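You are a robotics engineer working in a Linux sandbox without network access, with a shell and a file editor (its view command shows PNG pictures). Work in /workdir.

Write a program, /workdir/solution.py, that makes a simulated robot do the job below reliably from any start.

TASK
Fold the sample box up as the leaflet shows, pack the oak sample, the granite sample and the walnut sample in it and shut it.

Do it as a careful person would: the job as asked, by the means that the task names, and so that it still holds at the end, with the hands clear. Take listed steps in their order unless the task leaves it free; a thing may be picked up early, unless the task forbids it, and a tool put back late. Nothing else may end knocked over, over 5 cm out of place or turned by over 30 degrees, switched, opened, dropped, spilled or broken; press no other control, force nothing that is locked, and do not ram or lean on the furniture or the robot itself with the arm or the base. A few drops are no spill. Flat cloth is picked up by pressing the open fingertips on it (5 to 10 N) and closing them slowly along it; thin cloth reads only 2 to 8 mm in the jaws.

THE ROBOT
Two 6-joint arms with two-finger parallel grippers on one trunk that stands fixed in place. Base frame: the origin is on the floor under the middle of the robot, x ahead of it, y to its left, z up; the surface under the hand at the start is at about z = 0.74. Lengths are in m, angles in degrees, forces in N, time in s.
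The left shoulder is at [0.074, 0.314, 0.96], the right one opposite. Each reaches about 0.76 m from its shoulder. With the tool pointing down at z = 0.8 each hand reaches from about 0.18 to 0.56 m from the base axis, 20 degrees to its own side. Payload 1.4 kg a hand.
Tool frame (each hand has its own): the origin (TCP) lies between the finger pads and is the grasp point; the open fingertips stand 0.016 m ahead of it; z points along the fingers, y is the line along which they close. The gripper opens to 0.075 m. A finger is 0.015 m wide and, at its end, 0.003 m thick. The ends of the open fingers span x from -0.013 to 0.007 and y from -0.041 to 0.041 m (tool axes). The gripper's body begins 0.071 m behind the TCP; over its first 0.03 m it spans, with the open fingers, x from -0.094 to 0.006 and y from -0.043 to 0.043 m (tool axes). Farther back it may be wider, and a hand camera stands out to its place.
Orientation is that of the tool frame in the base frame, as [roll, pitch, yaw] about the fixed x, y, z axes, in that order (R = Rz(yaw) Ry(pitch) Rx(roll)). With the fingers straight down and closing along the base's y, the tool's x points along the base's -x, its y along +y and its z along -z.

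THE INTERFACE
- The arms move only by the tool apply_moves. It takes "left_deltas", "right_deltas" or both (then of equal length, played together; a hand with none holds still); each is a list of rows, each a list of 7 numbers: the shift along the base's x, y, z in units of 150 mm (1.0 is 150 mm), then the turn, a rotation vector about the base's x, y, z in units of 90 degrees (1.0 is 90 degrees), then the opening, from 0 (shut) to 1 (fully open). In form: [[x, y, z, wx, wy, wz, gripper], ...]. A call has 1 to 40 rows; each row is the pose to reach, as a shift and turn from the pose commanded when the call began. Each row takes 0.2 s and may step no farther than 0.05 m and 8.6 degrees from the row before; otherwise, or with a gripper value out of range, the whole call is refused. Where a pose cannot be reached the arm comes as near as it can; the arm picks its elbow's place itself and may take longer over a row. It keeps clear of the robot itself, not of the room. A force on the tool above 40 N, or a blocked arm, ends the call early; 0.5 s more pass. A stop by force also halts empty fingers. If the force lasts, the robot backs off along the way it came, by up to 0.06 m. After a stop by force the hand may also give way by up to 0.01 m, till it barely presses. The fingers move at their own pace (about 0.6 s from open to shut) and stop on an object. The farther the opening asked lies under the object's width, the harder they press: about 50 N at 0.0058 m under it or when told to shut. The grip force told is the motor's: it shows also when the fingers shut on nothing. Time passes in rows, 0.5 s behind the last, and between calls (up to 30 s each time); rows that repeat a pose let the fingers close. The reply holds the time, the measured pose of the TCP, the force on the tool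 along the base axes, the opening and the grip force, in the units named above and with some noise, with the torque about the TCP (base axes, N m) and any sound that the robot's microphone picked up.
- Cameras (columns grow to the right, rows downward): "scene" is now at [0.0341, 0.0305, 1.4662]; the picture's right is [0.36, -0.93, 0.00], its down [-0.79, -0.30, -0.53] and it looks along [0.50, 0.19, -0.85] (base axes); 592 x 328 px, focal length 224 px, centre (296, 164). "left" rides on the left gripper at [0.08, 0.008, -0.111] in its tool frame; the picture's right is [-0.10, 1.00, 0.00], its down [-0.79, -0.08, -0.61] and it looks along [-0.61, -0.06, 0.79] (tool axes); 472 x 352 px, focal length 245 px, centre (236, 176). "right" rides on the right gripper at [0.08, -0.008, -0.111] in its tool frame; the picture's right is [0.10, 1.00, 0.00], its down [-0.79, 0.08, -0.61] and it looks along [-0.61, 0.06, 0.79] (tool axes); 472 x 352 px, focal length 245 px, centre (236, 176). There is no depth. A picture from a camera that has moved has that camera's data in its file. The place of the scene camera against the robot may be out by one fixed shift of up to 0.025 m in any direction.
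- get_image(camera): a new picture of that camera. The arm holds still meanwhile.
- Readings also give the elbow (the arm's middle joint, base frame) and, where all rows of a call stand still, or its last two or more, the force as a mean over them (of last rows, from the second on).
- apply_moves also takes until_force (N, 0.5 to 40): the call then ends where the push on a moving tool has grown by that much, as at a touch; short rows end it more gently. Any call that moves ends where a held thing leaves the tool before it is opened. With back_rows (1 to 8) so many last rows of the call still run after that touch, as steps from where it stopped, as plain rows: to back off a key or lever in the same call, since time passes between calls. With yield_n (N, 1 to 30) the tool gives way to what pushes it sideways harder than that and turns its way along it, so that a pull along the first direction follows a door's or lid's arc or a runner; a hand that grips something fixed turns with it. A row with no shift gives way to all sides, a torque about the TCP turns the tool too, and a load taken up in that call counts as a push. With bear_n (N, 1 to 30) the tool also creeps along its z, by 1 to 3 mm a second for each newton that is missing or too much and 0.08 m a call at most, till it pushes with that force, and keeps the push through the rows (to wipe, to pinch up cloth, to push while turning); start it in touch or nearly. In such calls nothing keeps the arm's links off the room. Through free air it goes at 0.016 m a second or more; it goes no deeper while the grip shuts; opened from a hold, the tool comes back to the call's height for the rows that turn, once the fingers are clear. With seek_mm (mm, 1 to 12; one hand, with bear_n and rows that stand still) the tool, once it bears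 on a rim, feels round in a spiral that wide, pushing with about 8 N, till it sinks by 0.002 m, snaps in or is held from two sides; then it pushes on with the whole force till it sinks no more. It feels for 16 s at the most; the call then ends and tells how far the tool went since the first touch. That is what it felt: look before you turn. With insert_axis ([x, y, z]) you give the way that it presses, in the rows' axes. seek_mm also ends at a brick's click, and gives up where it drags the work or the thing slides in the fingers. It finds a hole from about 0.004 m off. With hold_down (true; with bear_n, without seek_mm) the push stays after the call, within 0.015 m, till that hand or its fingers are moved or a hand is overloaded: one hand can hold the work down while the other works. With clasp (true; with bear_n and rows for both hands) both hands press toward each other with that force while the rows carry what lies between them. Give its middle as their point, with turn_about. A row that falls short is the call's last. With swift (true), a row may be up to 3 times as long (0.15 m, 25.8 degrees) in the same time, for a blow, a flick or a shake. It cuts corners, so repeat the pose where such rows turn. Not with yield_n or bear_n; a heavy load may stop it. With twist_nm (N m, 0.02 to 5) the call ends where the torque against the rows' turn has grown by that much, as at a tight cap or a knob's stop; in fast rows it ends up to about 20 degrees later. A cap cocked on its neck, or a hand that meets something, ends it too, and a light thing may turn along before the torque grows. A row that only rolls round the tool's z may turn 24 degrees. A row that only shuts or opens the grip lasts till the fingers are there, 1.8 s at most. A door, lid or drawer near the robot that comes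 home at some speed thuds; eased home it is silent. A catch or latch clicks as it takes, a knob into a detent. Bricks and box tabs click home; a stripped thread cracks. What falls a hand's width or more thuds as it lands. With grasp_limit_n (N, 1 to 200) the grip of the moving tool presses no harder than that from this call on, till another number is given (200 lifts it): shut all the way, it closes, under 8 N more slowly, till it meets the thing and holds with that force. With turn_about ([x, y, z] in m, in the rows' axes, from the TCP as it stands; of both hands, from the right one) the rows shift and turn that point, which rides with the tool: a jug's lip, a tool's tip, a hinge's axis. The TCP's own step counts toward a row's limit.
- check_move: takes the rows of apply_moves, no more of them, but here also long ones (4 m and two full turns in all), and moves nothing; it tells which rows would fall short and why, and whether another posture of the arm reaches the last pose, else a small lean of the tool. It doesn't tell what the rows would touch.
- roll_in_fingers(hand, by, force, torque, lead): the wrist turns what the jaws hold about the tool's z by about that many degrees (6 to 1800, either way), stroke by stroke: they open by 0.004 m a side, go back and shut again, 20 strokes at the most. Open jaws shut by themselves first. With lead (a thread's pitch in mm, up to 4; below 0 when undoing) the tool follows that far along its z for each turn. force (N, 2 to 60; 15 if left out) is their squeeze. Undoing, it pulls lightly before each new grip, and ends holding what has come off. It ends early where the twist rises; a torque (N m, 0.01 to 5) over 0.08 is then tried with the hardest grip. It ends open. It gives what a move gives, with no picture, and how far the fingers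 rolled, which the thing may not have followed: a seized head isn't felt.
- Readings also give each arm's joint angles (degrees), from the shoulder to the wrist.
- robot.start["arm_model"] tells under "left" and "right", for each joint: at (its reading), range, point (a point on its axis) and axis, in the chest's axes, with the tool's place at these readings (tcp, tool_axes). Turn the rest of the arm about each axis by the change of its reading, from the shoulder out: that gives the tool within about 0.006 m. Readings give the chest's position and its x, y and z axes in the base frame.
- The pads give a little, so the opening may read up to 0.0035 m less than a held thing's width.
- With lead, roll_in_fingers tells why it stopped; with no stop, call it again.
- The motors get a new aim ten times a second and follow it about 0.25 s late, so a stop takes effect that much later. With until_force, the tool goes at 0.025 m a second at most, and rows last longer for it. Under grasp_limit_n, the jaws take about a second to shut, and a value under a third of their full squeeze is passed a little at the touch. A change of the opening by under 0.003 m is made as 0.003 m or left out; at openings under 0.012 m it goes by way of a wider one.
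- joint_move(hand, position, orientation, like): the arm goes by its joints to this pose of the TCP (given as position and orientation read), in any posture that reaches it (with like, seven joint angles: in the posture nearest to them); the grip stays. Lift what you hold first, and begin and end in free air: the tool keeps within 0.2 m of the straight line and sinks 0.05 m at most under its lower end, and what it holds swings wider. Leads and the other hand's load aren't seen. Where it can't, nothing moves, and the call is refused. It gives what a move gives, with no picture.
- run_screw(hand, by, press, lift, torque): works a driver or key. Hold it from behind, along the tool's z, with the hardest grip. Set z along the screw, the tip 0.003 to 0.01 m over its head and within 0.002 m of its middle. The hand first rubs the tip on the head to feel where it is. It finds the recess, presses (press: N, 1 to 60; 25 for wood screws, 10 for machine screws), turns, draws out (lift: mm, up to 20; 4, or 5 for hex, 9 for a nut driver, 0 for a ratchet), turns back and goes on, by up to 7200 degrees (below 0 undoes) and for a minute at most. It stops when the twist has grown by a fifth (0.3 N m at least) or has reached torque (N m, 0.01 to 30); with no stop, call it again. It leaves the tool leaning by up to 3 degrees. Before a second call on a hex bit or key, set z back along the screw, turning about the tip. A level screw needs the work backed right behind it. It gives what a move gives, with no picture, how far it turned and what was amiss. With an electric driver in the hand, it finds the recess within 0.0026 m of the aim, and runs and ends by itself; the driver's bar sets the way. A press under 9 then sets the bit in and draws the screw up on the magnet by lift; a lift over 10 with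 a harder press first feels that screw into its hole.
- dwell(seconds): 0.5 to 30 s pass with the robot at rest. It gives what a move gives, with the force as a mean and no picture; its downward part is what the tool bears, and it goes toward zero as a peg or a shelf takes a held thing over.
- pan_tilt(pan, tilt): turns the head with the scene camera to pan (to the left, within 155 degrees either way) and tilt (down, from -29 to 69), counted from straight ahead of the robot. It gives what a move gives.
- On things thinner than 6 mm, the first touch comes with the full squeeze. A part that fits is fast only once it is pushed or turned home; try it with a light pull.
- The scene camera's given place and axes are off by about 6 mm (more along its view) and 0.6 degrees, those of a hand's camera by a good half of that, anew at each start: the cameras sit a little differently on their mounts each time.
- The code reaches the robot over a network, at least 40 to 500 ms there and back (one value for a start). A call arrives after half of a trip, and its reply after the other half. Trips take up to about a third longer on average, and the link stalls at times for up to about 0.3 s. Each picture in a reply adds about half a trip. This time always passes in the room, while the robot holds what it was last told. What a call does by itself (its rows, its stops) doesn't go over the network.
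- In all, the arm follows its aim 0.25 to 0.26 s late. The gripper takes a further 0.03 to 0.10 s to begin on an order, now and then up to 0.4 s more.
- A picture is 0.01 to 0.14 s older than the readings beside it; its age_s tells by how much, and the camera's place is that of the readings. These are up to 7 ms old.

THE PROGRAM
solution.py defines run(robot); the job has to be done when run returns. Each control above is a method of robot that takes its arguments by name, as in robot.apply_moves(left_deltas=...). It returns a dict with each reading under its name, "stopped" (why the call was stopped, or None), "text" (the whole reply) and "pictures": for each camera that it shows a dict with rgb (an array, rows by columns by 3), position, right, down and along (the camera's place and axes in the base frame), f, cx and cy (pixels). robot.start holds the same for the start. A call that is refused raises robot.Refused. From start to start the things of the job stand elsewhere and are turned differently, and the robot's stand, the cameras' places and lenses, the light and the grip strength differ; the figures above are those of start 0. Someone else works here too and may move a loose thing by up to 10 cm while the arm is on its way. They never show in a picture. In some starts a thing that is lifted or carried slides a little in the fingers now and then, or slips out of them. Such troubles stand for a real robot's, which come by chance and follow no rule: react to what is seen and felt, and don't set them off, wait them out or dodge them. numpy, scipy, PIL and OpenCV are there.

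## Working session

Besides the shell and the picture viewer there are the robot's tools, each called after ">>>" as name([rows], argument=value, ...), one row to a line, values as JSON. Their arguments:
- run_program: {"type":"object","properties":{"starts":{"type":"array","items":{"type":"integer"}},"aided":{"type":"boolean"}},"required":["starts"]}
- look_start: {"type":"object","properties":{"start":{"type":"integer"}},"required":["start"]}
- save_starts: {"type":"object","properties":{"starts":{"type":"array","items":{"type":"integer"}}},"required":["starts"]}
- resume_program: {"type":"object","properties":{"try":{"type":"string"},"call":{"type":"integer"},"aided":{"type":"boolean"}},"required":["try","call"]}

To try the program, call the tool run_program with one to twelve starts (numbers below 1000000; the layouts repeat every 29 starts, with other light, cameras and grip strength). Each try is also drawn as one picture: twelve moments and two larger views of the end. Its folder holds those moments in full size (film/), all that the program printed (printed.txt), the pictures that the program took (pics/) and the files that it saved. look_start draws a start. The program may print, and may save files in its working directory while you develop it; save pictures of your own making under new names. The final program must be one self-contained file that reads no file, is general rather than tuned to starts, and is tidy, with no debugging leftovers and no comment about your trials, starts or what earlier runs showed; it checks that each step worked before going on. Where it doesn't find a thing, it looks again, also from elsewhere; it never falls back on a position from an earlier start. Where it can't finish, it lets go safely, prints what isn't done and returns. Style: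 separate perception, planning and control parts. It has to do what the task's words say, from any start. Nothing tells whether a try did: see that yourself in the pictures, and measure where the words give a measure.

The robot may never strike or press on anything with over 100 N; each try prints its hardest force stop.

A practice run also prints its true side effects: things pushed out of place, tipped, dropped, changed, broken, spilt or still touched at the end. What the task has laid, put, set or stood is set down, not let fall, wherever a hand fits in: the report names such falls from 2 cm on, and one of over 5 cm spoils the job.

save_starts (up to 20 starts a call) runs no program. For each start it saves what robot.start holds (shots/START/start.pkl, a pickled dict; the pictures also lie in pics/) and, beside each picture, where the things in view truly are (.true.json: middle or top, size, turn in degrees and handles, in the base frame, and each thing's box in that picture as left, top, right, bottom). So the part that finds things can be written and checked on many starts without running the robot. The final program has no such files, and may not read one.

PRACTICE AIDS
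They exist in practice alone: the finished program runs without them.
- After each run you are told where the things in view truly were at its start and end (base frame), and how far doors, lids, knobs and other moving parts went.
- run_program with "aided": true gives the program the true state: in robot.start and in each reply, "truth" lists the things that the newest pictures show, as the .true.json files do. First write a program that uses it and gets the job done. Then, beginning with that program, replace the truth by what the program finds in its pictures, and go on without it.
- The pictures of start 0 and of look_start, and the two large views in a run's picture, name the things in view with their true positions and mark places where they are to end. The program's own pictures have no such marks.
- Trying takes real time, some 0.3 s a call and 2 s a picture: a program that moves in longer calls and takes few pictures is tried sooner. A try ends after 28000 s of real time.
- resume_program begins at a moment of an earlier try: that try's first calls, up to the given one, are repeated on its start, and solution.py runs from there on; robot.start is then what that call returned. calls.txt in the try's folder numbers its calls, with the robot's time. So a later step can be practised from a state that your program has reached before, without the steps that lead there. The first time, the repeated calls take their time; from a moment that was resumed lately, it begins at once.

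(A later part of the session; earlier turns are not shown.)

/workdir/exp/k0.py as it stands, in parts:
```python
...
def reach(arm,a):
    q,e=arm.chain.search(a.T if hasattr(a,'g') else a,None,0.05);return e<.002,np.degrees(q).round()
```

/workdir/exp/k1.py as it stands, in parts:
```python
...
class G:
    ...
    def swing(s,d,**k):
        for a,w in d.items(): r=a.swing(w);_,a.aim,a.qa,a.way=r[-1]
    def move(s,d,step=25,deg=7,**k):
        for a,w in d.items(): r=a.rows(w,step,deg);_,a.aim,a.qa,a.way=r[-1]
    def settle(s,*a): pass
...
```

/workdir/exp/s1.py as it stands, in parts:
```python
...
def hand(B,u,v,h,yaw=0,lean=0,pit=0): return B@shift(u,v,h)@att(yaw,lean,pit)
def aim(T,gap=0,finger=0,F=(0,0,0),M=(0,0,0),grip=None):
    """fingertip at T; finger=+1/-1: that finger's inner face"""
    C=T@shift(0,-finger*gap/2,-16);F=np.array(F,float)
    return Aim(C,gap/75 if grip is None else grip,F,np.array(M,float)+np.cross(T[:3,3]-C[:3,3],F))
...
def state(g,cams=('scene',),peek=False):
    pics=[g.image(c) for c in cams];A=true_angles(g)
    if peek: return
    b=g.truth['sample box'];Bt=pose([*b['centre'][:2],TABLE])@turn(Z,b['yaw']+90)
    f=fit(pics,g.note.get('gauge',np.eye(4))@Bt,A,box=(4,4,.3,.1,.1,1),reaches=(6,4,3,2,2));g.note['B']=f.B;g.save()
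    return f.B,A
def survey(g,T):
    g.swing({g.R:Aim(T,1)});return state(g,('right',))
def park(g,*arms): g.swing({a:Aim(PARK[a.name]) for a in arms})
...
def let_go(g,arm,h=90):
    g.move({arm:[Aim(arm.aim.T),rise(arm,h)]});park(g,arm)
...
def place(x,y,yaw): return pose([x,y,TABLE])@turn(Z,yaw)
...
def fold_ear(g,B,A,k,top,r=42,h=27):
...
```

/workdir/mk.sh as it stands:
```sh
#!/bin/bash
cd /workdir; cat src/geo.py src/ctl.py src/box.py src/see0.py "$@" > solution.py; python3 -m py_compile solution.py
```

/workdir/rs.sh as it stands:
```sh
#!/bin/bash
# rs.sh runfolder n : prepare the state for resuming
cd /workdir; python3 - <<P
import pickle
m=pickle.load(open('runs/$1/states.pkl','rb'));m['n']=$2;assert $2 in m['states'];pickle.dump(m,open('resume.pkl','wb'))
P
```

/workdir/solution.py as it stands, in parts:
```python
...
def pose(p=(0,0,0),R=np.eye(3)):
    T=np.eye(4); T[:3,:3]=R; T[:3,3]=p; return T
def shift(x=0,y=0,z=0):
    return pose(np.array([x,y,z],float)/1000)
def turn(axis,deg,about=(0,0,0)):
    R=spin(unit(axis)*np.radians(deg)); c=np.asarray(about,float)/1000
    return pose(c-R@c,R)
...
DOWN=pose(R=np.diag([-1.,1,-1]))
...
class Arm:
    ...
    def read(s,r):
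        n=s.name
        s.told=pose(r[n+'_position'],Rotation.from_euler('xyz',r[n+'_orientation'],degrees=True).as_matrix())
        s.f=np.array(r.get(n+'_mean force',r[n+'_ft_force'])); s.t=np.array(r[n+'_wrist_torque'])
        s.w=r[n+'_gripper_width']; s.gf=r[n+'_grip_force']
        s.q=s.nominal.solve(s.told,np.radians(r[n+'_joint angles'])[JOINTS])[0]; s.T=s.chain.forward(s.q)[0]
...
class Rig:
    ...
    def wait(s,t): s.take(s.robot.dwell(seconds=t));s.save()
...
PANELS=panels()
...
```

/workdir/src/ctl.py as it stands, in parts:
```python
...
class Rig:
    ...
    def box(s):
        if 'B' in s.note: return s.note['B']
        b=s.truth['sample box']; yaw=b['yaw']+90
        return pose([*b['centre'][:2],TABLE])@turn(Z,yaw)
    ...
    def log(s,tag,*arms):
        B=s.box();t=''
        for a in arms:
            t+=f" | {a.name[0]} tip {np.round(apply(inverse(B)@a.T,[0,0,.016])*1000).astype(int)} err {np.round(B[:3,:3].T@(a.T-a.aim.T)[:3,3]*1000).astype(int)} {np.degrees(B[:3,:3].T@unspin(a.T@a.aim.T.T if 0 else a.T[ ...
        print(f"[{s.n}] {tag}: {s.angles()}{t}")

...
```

```bash
cd /workdir && cat exp/s1.py
```

```text
def att(yaw=0,lean=0,pit=0): return turn(Z,yaw)@turn(X,lean)@turn(Y,-pit)@DOWN
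def hand(B,u,v,h,yaw=0,lean=0,pit=0): return B@shift(u,v,h)@att(yaw,lean,pit)
def aim(T,gap=0,finger=0,F=(0,0,0),M=(0,0,0),grip=None):
    """fingertip at T; finger=+1/-1: that finger's inner face"""
    C=T@shift(0,-finger*gap/2,-16);F=np.array(F,float)
    return Aim(C,gap/75 if grip is None else grip,F,np.array(M,float)+np.cross(T[:3,3]-C[:3,3],F))
def up(T,h): return shift(0,0,h)@T
def rise(a,h,g=None): return Aim(up(a.aim.T,h),g)
VIEWS={'right':[(-60,0,130,0,0,0),(-30,-130,100,0,55,25),(-20,110,110,0,-50,30),(0,-60,140,85,0,0),(0,40,140,-85,0,0),(60,-30,130,30,10,30),(-60,-50,100,-40,-10,10),(20,0,150,10,25,5)],
 'left':[(-40,130,140,-60,0,25),(-60,100,110,-90,0,30),(-100,80,120,-20,-30,15),(0,140,130,-100,20,35),(-100,60,100,0,-35,10),(40,130,110,-50,0,45),(-60,180,180,-60,0,15),(20,130,110,30,-45,0),(-60,100,100,-140,35,0)]}
def calib(g,a,B,slack):
    pics=[];B0=pose(B[:3,3])
    for w in VIEWS[a.name]:
        for k in (0,1,2,3):
            T=hand(B0,*w);T[:3,3]+=.03*k*unit((a.chain.point[0]-T[:3,3])*[1,1,0])
            try: g.swing({a:Aim(T,1)});break
            except Trouble as e: pass
        else: print('skip',w);continue
        pics.append(g.image(a.name))
    g.swing({a:Aim(PARK[a.name])})
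    g.note['B']=calibrate(a,pics,B,slack);g.save();return g.note['B']
def true_angles(g): return {k:g.truth['sample box '+n]['now'] for k,n in TRUE.items() if 'sample box '+n in g.truth}
def state(g,cams=('scene',),peek=False):
    pics=[g.image(c) for c in cams];A=true_angles(g)
    if peek: return
    b=g.truth['sample box'];Bt=pose([*b['centre'][:2],TABLE])@turn(Z,b['yaw']+90)
    f=fit(pics,g.note.get('gauge',np.eye(4))@Bt,A,box=(4,4,.3,.1,.1,1),reaches=(6,4,3,2,2));g.note['B']=f.B;g.save()
    return f.B,A
def survey(g,T):
    g.swing({g.R:Aim(T,1)});return state(g,('right',))
def park(g,*arms): g.swing({a:Aim(PARK[a.name]) for a in arms})
def drag(g,B,goal,N=7):
    R=g.R;p0=B[:3,3]+.003*Z;d=np.r_[goal-p0[:2],0];T0=pose(p0)@att(0,0,8);T1=pose(d)@T0;F=-N*Z+.45*N*unit(d)
    g.swing({R:aim(up(T0,70),0)})
    g.move({R:[aim(up(T0,8),0),aim(T0,0),aim(T0,0,F=-N*Z)]},step=15);g.log('pressed',R)
    g.move({R:[aim(T0,0,F=F),aim(T1,0,F=F)]},step=12)
    g.log('dragged',R)
    g.move({R:[aim(T1,0,F=-N*Z),aim(T1,0),aim(up(T1,80),0)]})
def leaning(arm,p,lean,flip=1):
    az=np.degrees(np.arctan2(*(p-arm.chain.point[0])[1::-1]))
    return pose(p)@turn(Z,az)@turn(Y,-lean)@turn(Z,90*flip)@DOWN
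def hold(g,arm,T,force=15):
    g.swing({arm:aim(up(T,80),0)})
    g.move({arm:[aim(up(T,8),0),aim(T,0),aim(T,0,F=(0,0,-force))]},step=15)
def let_go(g,arm,h=90):
    g.move({arm:[Aim(arm.aim.T),rise(arm,h)]});park(g,arm)
def crease_left(g,B,top=86):
    L,R=g.L,g.R;v=B[:3,1]
    hold(g,L,leaning(L,apply(B,[0,.118,.004]),35),9);g.log('hold',L)
    T=lambda y,h=0: hand(B,0,y,h,0,5,0)
    g.swing({R:aim(T(-170,50),75,-1)})
    g.move({R:[aim(T(-163,8),75,-1),aim(T(-163),75,-1,F=-3*Z),aim(T(-151),75,-1,F=-3*Z+1.5*v),aim(T(-151),75,-1,F=5.5*v-3*Z)]},step=12,hold=2);g.log('push',R)
    def P(a,push,depth,lean,pit,lift=2):
        H=B@turn(X,-a,(0,101.5,1.5))
        return aim(pose(apply(H,[0,-.151,0]),B[:3,:3])@att(0,lean,pit)@shift(0,0,depth),75,-1,F=push*H[:3,1]+np.interp(a,[5,25],[.5,1])*lift*H[:3,2])
    f=np.interp
    W=lambda a,push:P(a,push,0,f(a,[40,80],[5,-6]),f(a,[40,80],[0,24]))
    g.move({R:[W(a,f(a,[20,45],[5.5,4.5])) for a in range(4,81,4)]},step=45,hold=1);state(g,peek=1);g.log('up',R,L)
    g.move({R:[W(a,f(a,[15,45],[1.5,4.5])) for a in range(76,3,-6)]+[aim(T(-175,25),75,-1)]},step=45);state(g,peek=1);g.log('down',R,L)
    b=g.truth['sample box'];t=np.degrees(np.arcsin((b['centre'][2]-.7415)/.1015));print('t',t)
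    V=lambda a,push=0,lift=2:P(a,push,22,35,f(a,[15,54],[0,15]),lift)
    t=max(t,5)
    g.move({R:[Aim(shift(*(-30*v))@V(t,0,0).T),V(t,0,0),V(t,1,1)]+[V(a,f(a,[t,35],[2,0])) for a in np.linspace(t,54,10)[1:]]},step=25,hold=2);state(g,peek=1);g.log('hooked',R,L)
    def G(a,gap=0,k=1):
        H=B@turn(X,-a,(0,101.5,1.5))
        return aim(pose(apply(H,[0,-.127,0]),B[:3,:3])@att(0,88-a,f(a,[15,54,80],[0,15,25])),gap,-1,F=1.7*k*H[:3,2]+f(a,[54,70],[0,2])*H[:3,1])
    g.move({R:[G(54,75)]+[G(54,x) for x in (60,45,30,15,0)]},hold=3);state(g,peek=1);g.log('pinch',R,L)
    g.move({R:[G(a) for a in range(58,top+1,4)]},hold=2);state(g,peek=1);g.log('top',R,L)
    g.move({R:[G(a,0,(a-45)/(top-45)) for a in range(top,44,-4)]},hold=2)
    let_go(g,L);state(g,peek=1);g.log('held',R)
def carry(g,C):
    R=g.R
    G=lambda h,a=35:aim(up(side_grip(C,-1,a,25),h))
    g.move({R:[G(70)]},step=15,deg=4);state(g,peek=1);g.log('over',R)
    g.move({R:[G(0)]},step=15);g.note['B']=C;state(g);g.log('down',R);print(offset(inverse(C)@g.box()).round(1))
def side_grip(B,s,a,r,pit=28,hand_angle=None):
    T=frame(B,{('side',s):a},('side',s))@shift(0,s*(101.5+r),1.5)
    return pose(T[:3,3],B[:3,:3])@att(0,-s*(90-(a if hand_angle is None else hand_angle)),pit)
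def turn_side(g,B,s,a0,top,r):
    R=g.R;ax=B[:3,0]*s
    def P(a,k=1,**kw): return aim(side_grip(B,s,a,r),**{**dict(gap=0,F=(0,0,-6*k),M=ax*k*min(.35,.1+(a-a0)/100)),**kw})
    g.move({R:[P(a) for a in np.linspace(a0,top,20)]},hold=3);state(g,peek=1);g.log('turned',R)
    rest=.65*(top-25)+5
    g.move({R:[P(a,k) for a,k in zip(np.linspace(top,rest,8),np.linspace(1,0,8))]+[P(rest,0,gap=25)]},hold=2)
    g.move({R:[rise(R,80)]});state(g);g.log('free',R)
def begin(g):
    L,R=g.L,g.R
    g.head(-25,55);park(g,L,R)
    p=g.image('scene');Bt=g.box();B=calib(g,R,Bt,10)
    g.note['gauge']=pose(B[:3,3]-Bt[:3,3])
    f=fit([p],B,{},box=[1e-3]*6,reaches=(15,10,6,4,3,2,2));g.note['scene']=inverse(p.T)@f.cameras[0];print('scene',offset(g.note['scene']).round(1),f.share)
    return B
def run1(robot):
    g=Rig(robot);L,R=g.L,g.R
    B=begin(g)
    drag(g,B,np.array([.41,-.31]),10);park(g,R)
    B,A=state(g);B1,A=survey(g,hand(B,-40,0,170));print('scene vs hand',offset(inverse(B)@B1).round(1));B=B1;park(g,R)
    g.log('there');B=calib(g,L,B,.7)
    crease_left(g,B)
def fork_side(g,B,s,a,r=25):
    R=g.R;G=side_grip(B,s,a,r,hand_angle=max(a,35))
    g.swing({R:aim(up(G@shift(0,0,-45),30),26)})
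    g.move({R:[aim(G@shift(0,0,-45),26),aim(G,26)]},hold=1);g.log('fork',R)
    g.move({R:[aim(G,0)]},hold=4);g.log('pinch',R)
def grip(point,z,x): return pose(np.array(point)/1000,np.c_[x,np.cross(z,x),z])
def place(x,y,yaw): return pose([x,y,TABLE])@turn(Z,yaw)
def yaw_of(B): return np.degrees(np.arctan2(B[1,0],B[0,0]))
def take(g,arm,G,gap=26,back=50,then=None):
    g.swing({arm:aim(up(G@shift(0,0,-back),30),gap)})
    g.move({arm:[aim(G@shift(0,0,-back),gap),aim(G,gap)]},hold=1)
    g.move({arm:[aim(G if then is None else then,gap),aim(G if then is None else then,0)]},hold=4)
def leave(g,arm,G,gap=26,back=60):
    g.move({arm:[aim(G,gap)]},hold=3);g.move({arm:[aim(G@shift(0,0,-back),gap)]})
def slide(g,B,A,goals,s=-1):
    R=g.R;G=frame(np.eye(4),A,('side',s))@grip((30,s*125,1.5),-s*Y,-X)
    take(g,R,B@G);g.log('took',R)
    g.move({R:[aim(up(C@G,1)) for C in goals]},step=15,deg=4,hold=2);g.log('slid',R)
    leave(g,R,goals[-1]@G)
def tilted(arm,T,deg):
    d=unit((arm.chain.point[0]-T[:3,3])*[1,1,0])
    return pose(T[:3,3],turn(np.cross(Z,d),deg)[:3,:3]@T[:3,:3])
def feasible(arm,aims):
    q=arm.chain.search(aims[0].T,arm.qa,.05)[0]
    for a in aims:
        q,e=arm.chain.solve(a.T,q,.05)
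        if e>.002: return False
    return True
def fold_ear(g,B,A,k,top,r=42,h=27):
    R=g.R;end=1 if k[0]=='back ear' else -1;s=k[1]
    S=frame(B,A,('side',s));G=S@grip((end*73.2,s*(100+h),1.5),-s*Y,-end*X)   # x: along the wall into the tray
    finger=1 if G[:3,1]@S[:3,2]>0 else -1
    def P(e,tilt,clear=7,k=1):
        c,n=np.cos(np.radians(e)),np.sin(np.radians(e))
        along=-r*c-1.5*n;inward=r*n-1.5*c-np.interp(e,[60,95],[6,0])
        gap=max(inward+1.5+clear,4)
        f=k*.14*max(e-A[k0]+10,0)/130/(r/1000)*(n*G[:3,0]+c*S[:3,2]*np.interp(clear,[0,3],[c>0,1]))
        return aim(tilted(R,G@shift(along-7,finger*inward,0),tilt),gap,finger,F=f)
    k0=k
    for tilt in (0,4,8,12,16,20):
        first=P(A[k]-14,tilt,k=0)
        way=[P(e,tilt,np.interp(e,[110,140],[7,0])) for e in np.linspace(A[k],top,22)]
        if feasible(R,[Aim(up(first.T,45))]+way): break
    else: raise Trouble('no reach for ear')
    g.swing({R:Aim(up(first.T,45),first.g)});g.settle(R)
    g.move({R:[first]});g.log(f'ear {tilt}',R)
    g.move({R:way},hold=4);state(g,peek=1);g.log('over',R)
    back=[P(e,tilt,-1.5,k) for e,k in zip(np.linspace(top-10,95,6),np.linspace(.8,0,6))]+[P(80,tilt,8,0)]
    g.move({R:back+[Aim(up(back[-1].T,45))]});R.bias=np.zeros(6)
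def roll_aim(B,phi,pair,lean,gap,r=36,k=1,push=0,down=0):
    """tip of the inner finger on the inner wall's outer face"""
    F=frame(np.eye(4),{'front':phi,'top':pair/2,'inner':pair/2},'inner');p=apply(F,[-(132.4+r)/1000,0,0])
    n=F[:3,2];t=-F[:3,0];w=-frame(np.eye(4),{'front':phi},'front')[:3,0]
    return p,n,t,w
def roll_front(g,B,peek=()):
    R=g.R;u=B[:3,0]
    def H(p,lean): return B@pose(p)@turn(Z,-90)@att(0,lean,np.interp(lean,[0,20],[8,22]))
    def W(phi,pair,lean,gap,N,T,r=36,thick=3,extra=(0,0,0),depth=0):
        p,n,t,w=roll_aim(B,phi,pair,lean,gap,r)
        return aim(H(p,lean)@shift(0,-thick,depth),gap,1,F=B[:3,:3]@(N*n+T*t+np.array(extra)))
    def E(phi,pair,lean,N,T,out=0):
        p,n,t,w=roll_aim(B,phi,pair,lean,60,48+out)
        return aim(H(p,lean)@shift(0,-5.5,12),60,1,F=B[:3,:3]@(N*n+T*t))
    e=E(0,0,20,0,0,15)
    g.swing({R:Aim(up(e.T,40),e.g)})
    g.move({R:[e,E(0,0,20,0,0),E(0,0,20,0,-5.5)]},step=15,hold=2);g.log('edge',R)
    g.move({R:[E(p,p*.8,20,.0026*p*1.0/.06,-np.interp(p,[0,25,45],[5.5,5,2])) for p in range(3,46,3)]},step=30,hold=1);state(g,peek=1);g.log('lifted',R)
    def V(u,z,lean,gap,fu,fz): return aim(H(np.array([u,0,z])/1000,lean),gap,1,F=B[:3,:3]@[fu,0,fz])
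    way=[W(phi,pair,lean,gap,N,T,thick=np.interp(phi+pair,[100,180,230],[3,1.5,0])) for phi,pair,lean,gap,N,T in [(52,45,20,60,2.8,.5),(62,55,20,60,3.4,1),(75,72,20,60,4.4,1)]]
    for part in (way+[V(-46,61,16,52,1.5,-6)],[V(-47,50,6,39,.5,-9),V(-48,40,0,34,-1.5,-9)],[V(-48,20,0,34,-3,-7),V(-48,7,0,34,-3,-5)]):
        g.move({R:part},step=6,hold=1);state(g,peek=1);g.log('roll',R)
    G=H(np.array([-.0731,0,.008]),0)
    g.move({R:[aim(G,6,F=-3*Z),aim(G,0,F=-3*Z)]},step=3,hold=5);state(g,peek=1);g.log('squeezed',R)
    leave(g,R,G,gap=40)
def press_side(g,B,s,a0,top,force):
    R=g.R;inward=-s*B[:3,1]
    def P(a,k=1,off=0):
        S=frame(B,{('side',s):a},('side',s))
        if a<133: p=apply(S,[0,s*.1505,0])-(.007+off/1000)*inward-.0075*Z
        else: p=apply(S,[0,s*.140,0])
        slant=np.interp(a,[125,150],[20,8]);M=np.interp(a,[a0,145,top],[0,.45,force*.038]) if top>146 else .0065*(a-a0)
        F=k*max(M,0)/((.049 if a<133 else .0385)*np.sin(np.radians(max(a-90+slant,12))))
        return aim(pose(p-.005*inward,B[:3,:3])@att(-90*s,0,0),30,F=F*(np.sin(np.radians(slant))*inward-np.cos(np.radians(slant))*Z))
    first=P(a0,0,6)
    g.swing({R:Aim(up(first.T,40),first.g)})
    g.move({R:[first]+[P(a) for a in np.linspace(a0,top,18)]},hold=3);state(g,peek=1);g.log('pressed',R)
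    g.move({R:[P(a,k) for a,k in zip(np.linspace(top,90,9),[1,.7,.7,.7,.7,.6,.5,.3,0])]+[P(85,0,6),Aim(up(P(85,0,6).T,40))]})
def turn_side(g,B,s,a0,top=163,r=32,press=22,cap=135):
    R=g.R;ax=B[:3,0]*s;f=np.interp
    def P(a,k=1,gap=0):
        F=f(a,[a0,110,cap],[4,6,12])*k
        return aim(side_grip(B,s,a,r),gap,F=-F*Z,M=ax*k*(min(.38,.1+(a-a0)/120)-F*r/1000*max(0,-np.cos(np.radians(a)))))
    def Q(a,F):
        T=side_grip(B,s,a,r,hand_angle=cap);n=frame(B,{('side',s):a},('side',s))[:3,2]
        return aim(pose(-.0015*n)@T,12,-1 if T[:3,1]@n>0 else 1,F=-F*Z)
    g.move({R:[P(a) for a in np.linspace(a0,cap,16)]},hold=2);g.log('turned',R)
    g.move({R:[Q(cap,14)]*3+[Q(a,f(a,[cap,top],[14,press])) for a in np.linspace(cap,top,8)]},hold=3);state(g,peek=1);g.log('pressed',R)
    g.move({R:[Q(a,f(a,[cap,top-4,top],[9,12,press])) for a in np.linspace(top,cap,6)]+[P(cap,.7)]},hold=3)
    rest=top-66
    g.move({R:[P(a,k) for a,k in zip(np.linspace(cap,rest,8),np.linspace(.7,0,8))]+[P(rest,0,gap=25)]},hold=2)
    g.move({R:[rise(R,80)]});state(g);g.log('free',R)
def close_side(g,B,s,top=161,xi=43,press=26,u=0,wait=0):
    R=g.R;f=np.interp;inward=-s*B[:3,1];t=np.tan(np.radians(180-top));lam=np.radians(35)
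    last=(.1+t*xi)/(np.sin(lam)+t*np.cos(lam))-2.5
    def P(gap,F=0,push=0,dx=0,dz=0):
        T=hand(B,u,s*(101.5-xi-dx),3+dz,0,s*f(gap,[25,70],[35,22]),18)
        return aim(T@shift(-7,s*2.5,0),gap,-s,F=-F*Z+push*inward)
    g.swing({R:P(75,dx=-12,dz=60)})
    g.move({R:[P(75,dx=-12,dz=10),P(75,dz=4),P(75),P(75,press)]},step=12);g.log('anchored',R)
    gaps=np.linspace(75,last,17);push=lambda x:f(x,[last,35,70],[3,6,0])
    g.move({R:[P(x,press,push(x)) for x in gaps]},hold=4);state(g,peek=1);g.log('closed',R)
    if wait: g.wait(wait);state(g,peek=1);g.log('waited',R)
    g.move({R:[P(x,f(x,[last,40],[press,16]),push(x)/2) for x in gaps[::-1]]+[P(75),P(75,dx=-6,dz=60)]})
def roll_front(g,B):
    R=g.R;f=np.interp
    def H(p,lean): return B@pose(p)@turn(Z,-90)@att(0,lean,f(lean,[0,20],[8,22]))
    def W(phi,wt,iw,r,N,T,lean=20,gap=60,thick=0,depth=0):
        F=frame(np.eye(4),{'front':phi,'top':wt,'inner':iw},'inner');p=apply(F,[-(132.4+r)/1000,0,0])
        return aim(H(p,lean)@shift(-7*(depth==0),-thick,depth),gap,1,F=B[:3,:3]@(N*F[:3,2]-T*F[:3,0]))
    def E(phi,N,T,out=0): return W(phi,min(.4*phi,12),min(.4*phi,10),48+out,N,T,thick=5.5,depth=12)
    def V(u,z,lean,gap,fu,fz): return aim(H(np.array([u,0,z])/1000,lean),gap,1,F=B[:3,:3]@[fu,0,fz])
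    e=E(0,0,0,15)
    g.swing({R:Aim(up(e.T,40),e.g)})
    g.move({R:[e,E(0,0,0),E(0,0,-5.5)]},step=15,hold=2);g.log('edge',R)
    parts=[[E(p,f(p,[0,25,65],[0,1.5,3]),-f(p,[0,25,45,65],[5.5,5,2,0])) for p in range(3,64,3)],
      [W(p,12,10,36,3.5,0,thick=2.5) for p in (70,77,84,90)]+[W(91,wt,12,36,f(wt,[14,25],[5,6.5]),0,thick=f(wt,[12,60],[2.5,1])) for wt in (16,24,32,40,48,56)],
      [W(phi,wt,12,35,7,T,lean,gap) for phi,wt,T,lean,gap in ((90,63,-1,18,56),(87,72,-1,14,50))],
      [V(-43,50,6,42,.5,-8),V(-44,40,0,38,-1.5,-8)],[V(-45,20,0,37,-3,-7),V(-45,7,0,37,-3,-4)]]
    for part in parts:
        g.move({R:part},step=8,hold=1);state(g,peek=1);g.log('roll',R)
    G=H(np.array([-.0731,0,.008]),0)
    g.move({R:[aim(G,6,F=-3*Z),aim(G,0,F=-3*Z)]},step=3,hold=5);state(g,peek=1);g.log('squeezed',R)
    leave(g,R,G,gap=40)
```

```bash
cd /workdir && python3 -c "
import json
t=json.load(open('shots/2/pics/000_scene.true.json'))
t=t if isinstance(t,list) else t.get('things',t)
for x in t: print({k:v for k,v in x.items() if k not in ('box','pixels')})
" | cut -c1-330; ls runs | tail -5; cat runs/047_start2/solution.py | tail -16
```

```text
{'name': 'sample box', 'centre': [0.454, -0.297, 0.741], 'size': [0.203, 0.153, 0.003], 'yaw': -126.0, 'tilt': 0, 'foot_top_z': [0.74, 0.743]}
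{'name': 'oak sample', 'centre': [0.657, 0.135, 0.758], 'size': [0.05, 0.075, 0.019], 'yaw': -178.0, 'tilt': 0, 'foot_top_z': [0.749, 0.768]}
{'name': 'sample box inside', 'top': [0.456, -0.298, 0.743], 'size': [0.176, 0.116], 'yaw': -126.0}
{'name': 'granite sample', 'centre': [0.661, 0.029, 0.758], 'size': [0.05, 0.075, 0.019], 'yaw': -178.0, 'tilt': 0, 'foot_top_z': [0.749, 0.768]}
{'name': 'walnut sample', 'centre': [0.665, -0.077, 0.758], 'size': [0.05, 0.075, 0.019], 'yaw': -178.0, 'tilt': 0, 'foot_top_z': [0.749, 0.768]}
{'name': 'orange work t-shirt', 'centre': [0.437, 0.073, 0.751], 'corners': [[0.299, -0.084, 0.766], [0.574, -0.086, 0.747], [0.578, 0.237, 0.752], [0.295, 0.235, 0.75]], 'top_z': 0.773, 'own_corners': [[0.392, 0.23, 0.749], [0.484, 0.23, 0.75], [0.537, 0.128, 0.75], [0.336, 0.128, 0.75]], 'lies_open': 0.28, 'neck': [0.437, 0.25
{'name': 'sample box inner wall', 'centre': [0.328, -0.204, 0.741], 'handles': [[0.315, -0.194, 0.741]], 'moves': 'turns', 'axis': [0.59, 0.8, 0.0], 'pivot': [0.348, -0.218, 0.741], 'now': -0.0, 'shut_open': [90.0, 0.0]}
{'name': 'sample box wall top', 'centre': [0.35, -0.22, 0.741], 'moves': 'turns', 'axis': [0.59, 0.8, 0.0], 'pivot': [0.353, -0.222, 0.741], 'now': -0.0, 'shut_open': [90.0, 0.0]}
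{'name': 'sample box front wall', 'centre': [0.373, -0.236, 0.741], 'moves': 'turns', 'axis': [0.59, 0.8, 0.0], 'pivot': [0.393, -0.251, 0.741], 'now': -0.0, 'shut_open': [90.0, 0.0]}
{'name': 'sample box right front ear', 'centre': [0.297, -0.337, 0.741], 'handles': [[0.281, -0.32, 0.741]], 'moves': 'turns', 'axis': [0.59, 0.8, 0.0], 'pivot': [0.32, -0.355, 0.741], 'now': -0.0, 'shut_open': [90.0, 0.0]}
{'name': 'sample box left front ear', 'centre': [0.447, -0.134, 0.741], 'handles': [[0.423, -0.129, 0.741]], 'moves': 'turns', 'axis': [0.59, 0.8, 0.0], 'pivot': [0.471, -0.151, 0.741], 'now': -0.0, 'shut_open': [90.0, 0.0]}
{'name': 'sample box right side', 'centre': [0.379, -0.398, 0.741], 'moves': 'turns', 'axis': [-0.8, 0.59, 0.0], 'pivot': [0.394, -0.378, 0.741], 'now': 0.0, 'shut_open': [90.0, 0.0]}
{'name': 'sample box left side', 'centre': [0.529, -0.195, 0.741], 'moves': 'turns', 'axis': [0.8, -0.59, 0.0], 'pivot': [0.515, -0.215, 0.741], 'now': 0.0, 'shut_open': [90.0, 0.0]}
{'name': 'sample box back wall', 'centre': [0.536, -0.357, 0.741], 'moves': 'turns', 'axis': [-0.59, -0.8, 0.0], 'pivot': [0.516, -0.342, 0.741], 'now': -0.0, 'shut_open': [90.0, 0.0]}
{'name': 'sample box right back ear', 'centre': [0.461, -0.458, 0.741], 'handles': [[0.48, -0.467, 0.741]], 'moves': 'turns', 'axis': [-0.59, -0.8, 0.0], 'pivot': [0.438, -0.442, 0.741], 'now': 0.0, 'shut_open': [90.0, 0.0]}
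{'name': 'sample box left back ear', 'centre': [0.61, -0.255, 0.741], 'handles': [[0.621, -0.275, 0.741]], 'moves': 'turns', 'axis': [-0.59, -0.8, 0.0], 'pivot': [0.589, -0.238, 0.741], 'now': 0.0, 'shut_open': [90.0, 0.0]}
048_start2
049_start2
050_start2
051_start2
052_start2
    g.swing({R:P(75,dx=-12,dz=60)})
    g.move({R:[P(75,dx=-12,dz=10),P(75,dz=4),P(75),P(75,press)]},step=12);g.log('anchored',R)
    gaps=np.linspace(75,last,17);push=lambda x:f(x,[last,35,70],[3,6,0])
    g.move({R:[P(x,press,push(x)) for x in gaps]},hold=4);state(g,peek=1);g.log('closed',R)
    if wait: g.wait(wait);state(g,peek=1);g.log('waited',R)
    g.move({R:[P(x,f(x,[last,40],[press,16]),push(x)/2) for x in gaps[::-1]]+[P(75),P(75,dx=-6,dz=60)]})
def run(robot):
    g=Rig(robot);L,R=g.L,g.R
    B,A=state(g)
    slide(g,B,A,[place(.38,-.42,20),place(.355,-.42,90)])
    B,A=survey(g,hand(g.box(),-60,0,150,-90,0,10));park(g,R);B,A=state(g);g.log('turned')
    hold(g,L,leaning(L,apply(B,[.25,0,.004]),30),10);g.log('hold',L)
    A['front ear',-1]=-22;A['front ear',1]=-30
    for s in (1,-1):
        fold_ear(g,B,A,('front ear',s),160);B,A=survey(g,hand(B,-60,0,150,-90,0,10));g.log('ear done')
    roll_front(g,B);B,A=survey(g,hand(B,-60,0,150,-90,0,10));g.log('rolled')
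```

```bash
cd /workdir && cat > exp/r.py <<'E'
def run(robot):
    g=Rig(robot);L,R=g.L,g.R
    B,A=survey(g,hand(g.box(),-60,0,150,-90,0,10));print({k:round(v) for k,v in A.items()})
    for s in (1,-1):
        fold_ear(g,B,A,('back ear',s),160);B,A=survey(g,hand(B,-60,0,150,-90,0,10));g.log('ear done')
    park(g,R);let_go(g,L);state(g)
E
./mk.sh exp/s1.py exp/r.py && ./rs.sh 052_start2 186
```

```text
(no output)
```

>>> resume_program(try="052_start2", call=186, aided=true)

```text
start 2: the program ran to its end; ended at 474 s after 23 calls; force stops 0; side effects: none; picture: runs/053_start2/film.png
truly, at the start (base frame, m): sample box middle [0.454, -0.297, 0.741], turned -126.0 degrees; oak sample middle [0.657, 0.135, 0.758], turned -178.0 degrees; sample box inside top [0.456, -0.298, 0.743], turned -126.0 degrees; granite sample middle [0.661, 0.029, 0.758], turned -178.0 degrees; walnut sample middle [0.665, -0.077, 0.758], turned -178.0 degrees; orange work t-shirt middle [0.437, 0.073, 0.751], its own corners (two of the hem, then the upper outer ends) [[0.392, 0.23, 0.749], [0.484, 0.23, 0.75], [0.537, 0.128, 0.75], [0.336, 0.128, 0.75]], the middle of its top edge [0.437, 0.256, 0.742], 28% lying open; sample box inner wall middle [0.328, -0.204, 0.741], turned to -0.0 degrees (shut 90.0, open 0.0); sample box wall top middle [0.35, -0.22, 0.741], turned to -0.0 degrees (shut 90.0, open 0.0); sample box front wall middle [0.373, -0.236, 0.741], turned to -0.0 degrees (shut 90.0, open 0.0); sample box right front ear middle [0.297, -0.337, 0.741], turned to -0.0 degrees (shut 90.0, open 0.0); sample box left front ear middle [0.447, -0.134, 0.741], turned to -0.0 degrees (shut 90.0, open 0.0); sample box right side middle [0.379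, -0.398, 0.741], turned to 0.0 degrees (shut 90.0, open 0.0); sample box left side middle [0.529, -0.195, 0.741], turned to 0.0 degrees (shut 90.0, open 0.0); sample box back wall middle [0.536, -0.357, 0.741], turned to -0.0 degrees (shut 90.0, open 0.0); sample box right back ear middle [0.461, -0.458, 0.741], turned to 0.0 degrees (shut 90.0, open 0.0); sample box left back ear middle [0.61, -0.255, 0.741], turned to 0.0 degrees (shut 90.0, open 0.0)
truly, at the end (base frame, m): sample box middle [0.351, -0.423, 0.742], turned 0.0 degrees; oak sample middle [0.657, 0.135, 0.758], turned -178.0 degrees; sample box inside top [0.351, -0.422, 0.743], turned 0.0 degrees; granite sample middle [0.661, 0.029, 0.758], turned -178.0 degrees; walnut sample middle [0.665, -0.077, 0.758], turned -178.0 degrees; sample box wall top middle [0.351, -0.497, 0.79], turned to 93.3 degrees (shut 90.0, open 0.0); sample box left side middle [0.25, -0.424, 0.766], turned to 91.6 degrees (shut 90.0, open 0.0); sample box inner wall middle [0.351, -0.493, 0.766], turned to 85.8 degrees (shut 90.0, open 0.0); sample box front wall middle [0.351, -0.5, 0.766], turned to 89.4 degrees (shut 90.0, open 0.0); sample box left back ear middle [0.277, -0.35, 0.765], turned to 89.2 degrees (shut 90.0, open 0.0); sample box right side middle [0.452, -0.423, 0.766], turned to 91.1 degrees (shut 90.0, open 0.0); sample box right back ear middle [0.424, -0.349, 0.765], turned to 88.7 degrees (shut 90.0, open 0.0); sample box back wall middle [0.35, -0.322, 0.742], turned to 0.0 degrees (shut 90.0, open 0.0); sample box left lid wing middle [0.234, -0.224, 0.742], turned to 1.2 degrees (shut 90.0, open 0.0); sample box lid middle [0.349, -0.226, 0.742], turned to -0.0 degrees (shut 90.0, open 0.0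); orange work t-shirt middle [0.437, 0.072, 0.751], its own corners (two of the hem, then the upper outer ends) [[0.392, 0.23, 0.749], [0.483, 0.23, 0.75], [0.537, 0.128, 0.75], [0.336, 0.128, 0.75]], the middle of its top edge [0.437, 0.256, 0.742], 28% lying open
truly, parts that move: sample box inner wall turns from 90 (shut) to 0 (open) degrees: -0 at the start, -0 to 102.1 on the way, 85.8 at the end; sample box wall top turns from 90 (shut) to 0 (open) degrees: -0 at the start, -0 to 95 on the way, 93.3 at the end; sample box front wall turns from 90 (shut) to 0 (open) degrees: -0 at the start, -0 to 89.6 on the way, 89.4 at the end; sample box right front ear turns from 90 (shut) to 0 (open) degrees: -0 at the start, -0 to -0 on the way, -0 at the end; sample box left front ear turns from 90 (shut) to 0 (open) degrees: -0 at the start, -0 to -0 on the way, -0 at the end; sample box right side turns from 90 (shut) to 0 (open) degrees: 0 at the start, 0 to 91.1 on the way, 91.1 at the end; sample box left side turns from 90 (shut) to 0 (open) degrees: 0 at the start, 0 to 91.6 on the way, 91.6 at the end; sample box back wall turns from 90 (shut) to 0 (open) degrees: -0 at the start, -0.1 to -0 on the way, 0 at the end
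{'front': 89, 'top': 93, 'inner': 86, 'back': 0, 'lid': 0, 'tuck': 0, ('side', 1): 92, ('front ear', 1): 90, ('back ear', 1): -30, ('wing', 1): 1, ('side', -1): 90, ('front ear', -1): 90, ('back ear', -1): -22, ('wing', -1): 0}
  says: ["right hand out of reach, approached as far as the arm can: row 16 (row 16: the arm would meet the robot's body; short by 0.005 m and 2.0 degrees)"]
[191] ear 0: box [0.346, -0.423, 0.742] 90.0 t0 IW=86 WT=93 FW=89 RS=90 LS=92 RBE=-22 | r tip [102 132  29] err [-7 -7  1] [-2  3  1] F [-2  1  3] w4
[193] over: box [0.352, -0.423, 0.742] 91.0 t0 IW=86 WT=93 FW=89 RS=90 LS=92 RBE=-22 | r tip [29 89 30] err [-11  -4   3] [-2  4  1] F [ 2 -2 -1] w17
[197] ear done: box [0.352, -0.423, 0.742] 91.0 t0 IW=86 WT=93 FW=89 RS=90 LS=92 LBE=89
[200] ear 0: box [0.352, -0.423, 0.742] 91.0 t0 IW=86 WT=93 FW=89 RS=90 RBE=-21 LBE=89 | r tip [ 114 -138   26] err [ 0 -3 -1] [-1  0  0] F [0 0 1] w4
[202] over: box [0.351, -0.423, 0.742] 90.0 t0 IW=86 WT=93 FW=89 RS=91 RBE=164 LBE=89 | r tip [ 32 -94  29] err [-9  0  2] [0 2 0] F [2 5 1] w18
[205] ear done: box [0.351, -0.423, 0.742] 90.0 t0 IW=86 WT=93 FW=89 RS=91 LS=92 LBE=89
```

```bash
cd /workdir && cat > exp/s2.py <<'E'
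def crease(B,k,along=0):
    """frame on the table under a crease: y toward the flap, z up"""
    p=PANELS[k];x=np.array(p.axis,float);y=np.cross(Z,x)
    r=max((np.array(p.outline)-p.about[:2])@y[:2])
    return B@pose((np.array(p.about)*[1,1,0]+along*np.abs(x))/1000,np.c_[x,y,Z]),r
def jaw_gap(r,xi,a,lam):
    c,s=np.cos(np.radians(a)),np.sin(np.radians(a));e=np.array([np.cos(np.radians(lam)),np.sin(np.radians(lam))])
    rho=np.linspace(0,r,200)[:,None];P=rho*[c,s]+[1.5*s+xi,-1.5-1.5*c-2.5*e[1]]
    on=P@[-e[1],e[0]]>=0;on[-1]=True
    return (P@e)[on].max()
def jaw(C,flip,xi,lam,gap,N=0,push=0,M=0,dz=0,pit=0):
    T=C@shift(0,-xi-2.5,3+dz)@turn(X,lam)@turn(Z,90-90*flip)@turn(Y,-pit)@DOWN@shift(-7*np.sign(pit),2.5*flip,0)
    return aim(T,gap,-flip,F=-N*Z-push*C[:3,1],M=M*C[:3,0])
def lift_pass(g,C,r,flip,top=50,N=20,pit=0,squeeze=8):
    R=g.R;xi=70-r;J=lambda *a,**k:jaw(C,flip,xi,*a,pit=pit,**k)
    g.swing({R:J(-2,75,dz=50)});g.settle(R)
    g.move({R:[J(-2,75,dz=8),J(-2,75),J(-2.5,75,N,M=-.3)]},step=12);g.log('landed',R)
    g.move({R:[J(-2.5,70,N,M=-.25)._replace(g=x/75) for x in (70,66,63)]},hold=4,grasp_limit_n=squeeze);g.log('squeezed',R)
    way=[]
    for a in np.linspace(3,top,14):
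        c,s=np.cos(np.radians(a)),np.sin(np.radians(a));O=np.array([xi+r*c+1.5*s,r*s-1.5-1.5*c]);d=np.linalg.norm(O)
        way.append(J(np.degrees(np.arctan2(O[1],O[0])),d,N,M=np.interp(a,[0,15],[0,.2]))._replace(g=(d-6)/75))
    g.move({R:way},hold=2);state(g,peek=1);g.log('lifted',R)
    g.move({R:[J(20,75,10),J(10,75,0),J(5,75,dz=40)]},grasp_limit_n=200);R.bias=np.zeros(6)
def fold_pass(g,C,r,flip,a0,top,xi,N=26,pit=0,wait=0,peek=1):
    R=g.R;f=np.interp;J=lambda *a,**k:jaw(C,flip,xi,*a,pit=pit,**k)
    def edge_lean(a,depth):
        c,s=np.cos(np.radians(a)),np.sin(np.radians(a));O=np.array([xi+r*c+1.5*s,r*s-1.5-1.5*c])
        return np.degrees(np.arctan2(O[1],O[0])-np.arcsin(depth/np.linalg.norm(O)))
    depth=min(r*np.sin(np.radians(a0))-2,12)
    lean=lambda a:min(edge_lean(min(a,80),depth),35) if a<80 else f(a,[80,115],[min(edge_lean(80,depth),35),35])
    l0=lean(a0)
    g.swing({R:J(l0,75,dz=60)})
    g.move({R:[J(l0,75,dz=10),J(l0,75),J(l0,75,N)]},step=12);g.log('anchored',R)
    push=lambda a:f(a,[50,100,160],[0,5,3])
    def P(a,k=1,bite=1): return J(lean(a),min(jaw_gap(r,xi,a,lean(a))-bite*f(a,[40,150],[1.5,2.5]),75),N*k,push(a)*k)
    angles=np.linspace(a0,top,18)
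    g.move({R:[P(a) for a in angles]},hold=4);state(g,peek=1);g.log('closed',R)
    if wait: g.wait(wait);state(g,peek=1);g.log('waited',R)
    rest=top*.5
    g.move({R:[P(a,k,0) for a,k in zip(np.linspace(top,rest,9)[1:],np.linspace(1,.5,8))]+[J(lean(rest),75,8),J(lean(rest),75),J(lean(rest),75,dz=60)]})
E
cat > exp/r.py <<'E'
def run(robot):
    g=Rig(robot);L,R=g.L,g.R
    B,A=survey(g,hand(g.box(),130,0,170,-90,0,10))
    k=('wing',-1);C,r=crease(B,k,205);flip=-1
    lift_pass(g,C,r,flip);B,A=survey(g,hand(B,130,0,170,-90,0,10));g.log('pass 1')
    C,r=crease(B,k,205)
    if A[k]>10:
        fold_pass(g,C,r,flip,A[k],110,70-r*np.cos(np.radians(A[k])));B,A=survey(g,hand(B,130,0,170,-90,0,10));g.log('pass 2')
        C,r=crease(B,k,205)
        fold_pass(g,C,r,flip,A[k],168,min(45,70-r*np.cos(np.radians(A[k]))));B,A=survey(g,hand(B,130,0,170,-90,0,10));g.log('pass 3')
E
./mk.sh exp/s1.py exp/s2.py exp/r.py && ./rs.sh 053_start2 209 && cat exp/k0.py exp/k1.py && python3 - <<'E'
exec(open('/workdir/exp/k0.py').read())
exec(open('/workdir/solution.py').read())
B=place(.351,-.423,90)
for k,al in ((('wing',-1),205),(('wing',1),205),('tuck',0)):
  C,r=crease(B,k,al)
  for flip in (1,-1):
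    print(k,flip,r,[reach(R,jaw(C,flip,35,lam,gap,dz=dz)) for lam,gap,dz in ((0,75,50),(35,20,0))])
E
```

```text
exec(open('/workdir/solution.py').read())
_st=pickle.load(open('/workdir/shots/2/start.pkl','rb'))
R=Arm('right',_st);L=Arm('left',_st)
def reach(arm,a):
    q,e=arm.chain.search(a.T if hasattr(a,'g') else a,None,0.05);return e<.002,np.degrees(q).round()
exec(open('/workdir/exp/k0.py').read())
class G:
    def __init__(s): s.R=R;s.L=L
    def swing(s,d,**k):
        for a,w in d.items(): r=a.swing(w);_,a.aim,a.qa,a.way=r[-1]
    def move(s,d,step=25,deg=7,**k):
        for a,w in d.items(): r=a.rows(w,step,deg);_,a.aim,a.qa,a.way=r[-1]
    def settle(s,*a): pass
    def log(s,t,*a): print(t,[(x.aim.T[:3,3].round(3),np.degrees(x.qa).round(),round(x.aim.g*75)) for x in a])
state=lambda *a,**k:None
g=G();B=place(.348,-.422,90);A={('side',1):78,('side',-1):84,('front ear',1):-10,('front ear',-1):-14}
for s in (1,-1): fold_ear(g,B,A,('front ear',s),165)
roll_front(g,B)
('wing', -1) 1 40.30000000000001 [(np.True_, array([ 6., 36., 98., 46., 90., 96.])), (np.True_, array([  8.,  25., 149., -29.,  95.,  97.]))]
('wing', -1) -1 40.30000000000001 [(np.True_, array([ 18.,  39.,  92.,  49.,  90., -72.])), (np.True_, array([ 26.,  28., 142., -22., 105., -68.]))]
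('wing', 1) 1 40.30000000000001 [(np.True_, array([ 33.,   6., 142.,  33.,  90., -57.])), (np.True_, array([ 21.,  47., 102.,  64.,  78., -72.]))]
('wing', 1) -1 40.30000000000001 [(np.True_, array([ 11.,  -1., 149.,  32.,  90., 101.])), (np.True_, array([  7.,  44., 108.,  62.,  86.,  95.]))]
tuck 1 40.5 [(np.True_, array([ 24.,  31., 106.,  43.,  90.,  24.])), (np.True_, array([  3.,  37., 119.,  23.,  55.,   3.]))]
tuck -1 40.5 [(np.False_, array([  32.,   16.,  128.,   36.,   90., -115.])), (np.False_, array([   7.,   21.,  147.,    8.,   55., -115.]))]
```

>>> resume_program(try="053_start2", call=209, aided=true)

```text
start 2: the program ran to its end; ended at 496 s after 11 calls; force stops 0; side effects: none; picture: runs/054_start2/film.png
truly, at the start (base frame, m): sample box middle [0.454, -0.297, 0.741], turned -126.0 degrees; oak sample middle [0.657, 0.135, 0.758], turned -178.0 degrees; sample box inside top [0.456, -0.298, 0.743], turned -126.0 degrees; granite sample middle [0.661, 0.029, 0.758], turned -178.0 degrees; walnut sample middle [0.665, -0.077, 0.758], turned -178.0 degrees; orange work t-shirt middle [0.437, 0.073, 0.751], its own corners (two of the hem, then the upper outer ends) [[0.392, 0.23, 0.749], [0.484, 0.23, 0.75], [0.537, 0.128, 0.75], [0.336, 0.128, 0.75]], the middle of its top edge [0.437, 0.256, 0.742], 28% lying open; sample box inner wall middle [0.328, -0.204, 0.741], turned to -0.0 degrees (shut 90.0, open 0.0); sample box wall top middle [0.35, -0.22, 0.741], turned to -0.0 degrees (shut 90.0, open 0.0); sample box front wall middle [0.373, -0.236, 0.741], turned to -0.0 degrees (shut 90.0, open 0.0); sample box right front ear middle [0.297, -0.337, 0.741], turned to -0.0 degrees (shut 90.0, open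 0.0); sample box left front ear middle [0.447, -0.134, 0.741], turned to -0.0 degrees (shut 90.0, open 0.0); sample box right side middle [0.379, -0.398, 0.741], turned to 0.0 degrees (shut 90.0, open 0.0); sample box left side middle [0.529, -0.195, 0.741], turned to 0.0 degrees (shut 90.0, open 0.0); sample box back wall middle [0.536, -0.357, 0.741], turned to -0.0 degrees (shut 90.0, open 0.0); sample box right back ear middle [0.461, -0.458, 0.741], turned to 0.0 degrees (shut 90.0, open 0.0); sample box left back ear middle [0.61, -0.255, 0.741], turned to 0.0 degrees (shut 90.0, open 0.0)
truly, at the end (base frame, m): sample box middle [0.351, -0.423, 0.742], turned 0.0 degrees; oak sample middle [0.657, 0.135, 0.758], turned -178.0 degrees; sample box inside top [0.351, -0.421, 0.743], turned 0.0 degrees; granite sample middle [0.661, 0.029, 0.758], turned -178.0 degrees; walnut sample middle [0.665, -0.077, 0.758], turned -178.0 degrees; sample box back wall middle [0.351, -0.322, 0.742], turned to -0.0 degrees (shut 90.0, open 0.0); sample box right back ear middle [0.425, -0.349, 0.765], turned to 88.7 degrees (shut 90.0, open 0.0); sample box left back ear middle [0.278, -0.35, 0.765], turned to 89.2 degrees (shut 90.0, open 0.0); sample box lid middle [0.35, -0.226, 0.741], turned to 0.0 degrees (shut 90.0, open 0.0); sample box right lid wing middle [0.466, -0.222, 0.742], turned to 0.1 degrees (shut 90.0, open 0.0); sample box left lid wing middle [0.235, -0.223, 0.742], turned to 1.2 degrees (shut 90.0, open 0.0); sample box right side middle [0.452, -0.423, 0.766], turned to 91.1 degrees (shut 90.0, open 0.0); sample box left side middle [0.251, -0.424, 0.766], turned to 91.6 degrees (shut 90.0, open 0.0); sample box lid flap middle [0.35, -0.134,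 0.742], turned to 0.1 degrees (shut 90.0, open 0.0); sample box wall top middle [0.352, -0.497, 0.79], turned to 93.3 degrees (shut 90.0, open 0.0); sample box inner wall middle [0.352, -0.493, 0.766], turned to 85.8 degrees (shut 90.0, open 0.0)
truly, parts that move: sample box inner wall turns from 90 (shut) to 0 (open) degrees: -0 at the start, -0 to 85.8 on the way, 85.8 at the end; sample box wall top turns from 90 (shut) to 0 (open) degrees: -0 at the start, -0 to 93.4 on the way, 93.3 at the end; sample box front wall turns from 90 (shut) to 0 (open) degrees: -0 at the start, -0 to 89.4 on the way, 89.4 at the end; sample box right front ear turns from 90 (shut) to 0 (open) degrees: -0 at the start, -0 to -0 on the way, -0 at the end; sample box left front ear turns from 90 (shut) to 0 (open) degrees: -0 at the start, -0 to -0 on the way, -0 at the end; sample box right side turns from 90 (shut) to 0 (open) degrees: 0 at the start, 0 to 91.1 on the way, 91.1 at the end; sample box left side turns from 90 (shut) to 0 (open) degrees: 0 at the start, 0 to 91.6 on the way, 91.6 at the end; sample box back wall turns from 90 (shut) to 0 (open) degrees: -0 at the start, -0.1 to -0 on the way, -0 at the end
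[214] landed: box [0.351, -0.423, 0.742] 90.0 t0 IW=86 RS=91 LS=92 RBE=89 LBE=89 | r tip [ 208 -105    1] err [3 0 0] [0 0 0] F [-1  7 21] w74
[215] squeezed: box [0.351, -0.423, 0.742] 90.0 t0 IW=86 RS=91 LS=92 RBE=89 LBE=89 | r tip [ 209 -102    2] err [4 0 0] [0 0 0] F [ 0 -2 19] w67
[217] lifted: box [0.351, -0.423, 0.742] 90.0 t0 IW=86 RS=91 LS=92 RBE=89 LBE=89 | r tip [208 -93  17] err [ 3  2 -2] [0 0 0] F [ 0 -1 18] w58
[220] pass 1: box [0.351, -0.423, 0.742] 90.0 t0 IW=86 WT=93 RS=91 LS=92 RBE=89 LBE=89
```

```bash
cd /workdir && cat > exp/r.py <<'E'
def run(robot):
    g=Rig(robot);L,R=g.L,g.R;B=g.box()
    k=('wing',-1);C,r=crease(B,k,205);flip=-1;N=20;xi=70-r
    J=lambda *a,**k:jaw(C,flip,xi,*a,pit=0,**k)
    state(g,('right',),1)
    for a in (3,6,10,15):
        c,s=np.cos(np.radians(a)),np.sin(np.radians(a));O=np.array([xi+r*c+1.5*s,r*s-1.5-1.5*c]);d=np.linalg.norm(O)
        g.move({R:[J(np.degrees(np.arctan2(O[1],O[0])),d,N,M=np.interp(a,[0,15],[0,.2]))._replace(g=(d-6)/75)]},hold=2)
        state(g,('right',),1);g.log(f'{a} {R.gf}',R)
E
./mk.sh exp/s1.py exp/s2.py exp/r.py && ./rs.sh 054_start2 215
```

```text
(no output)
```

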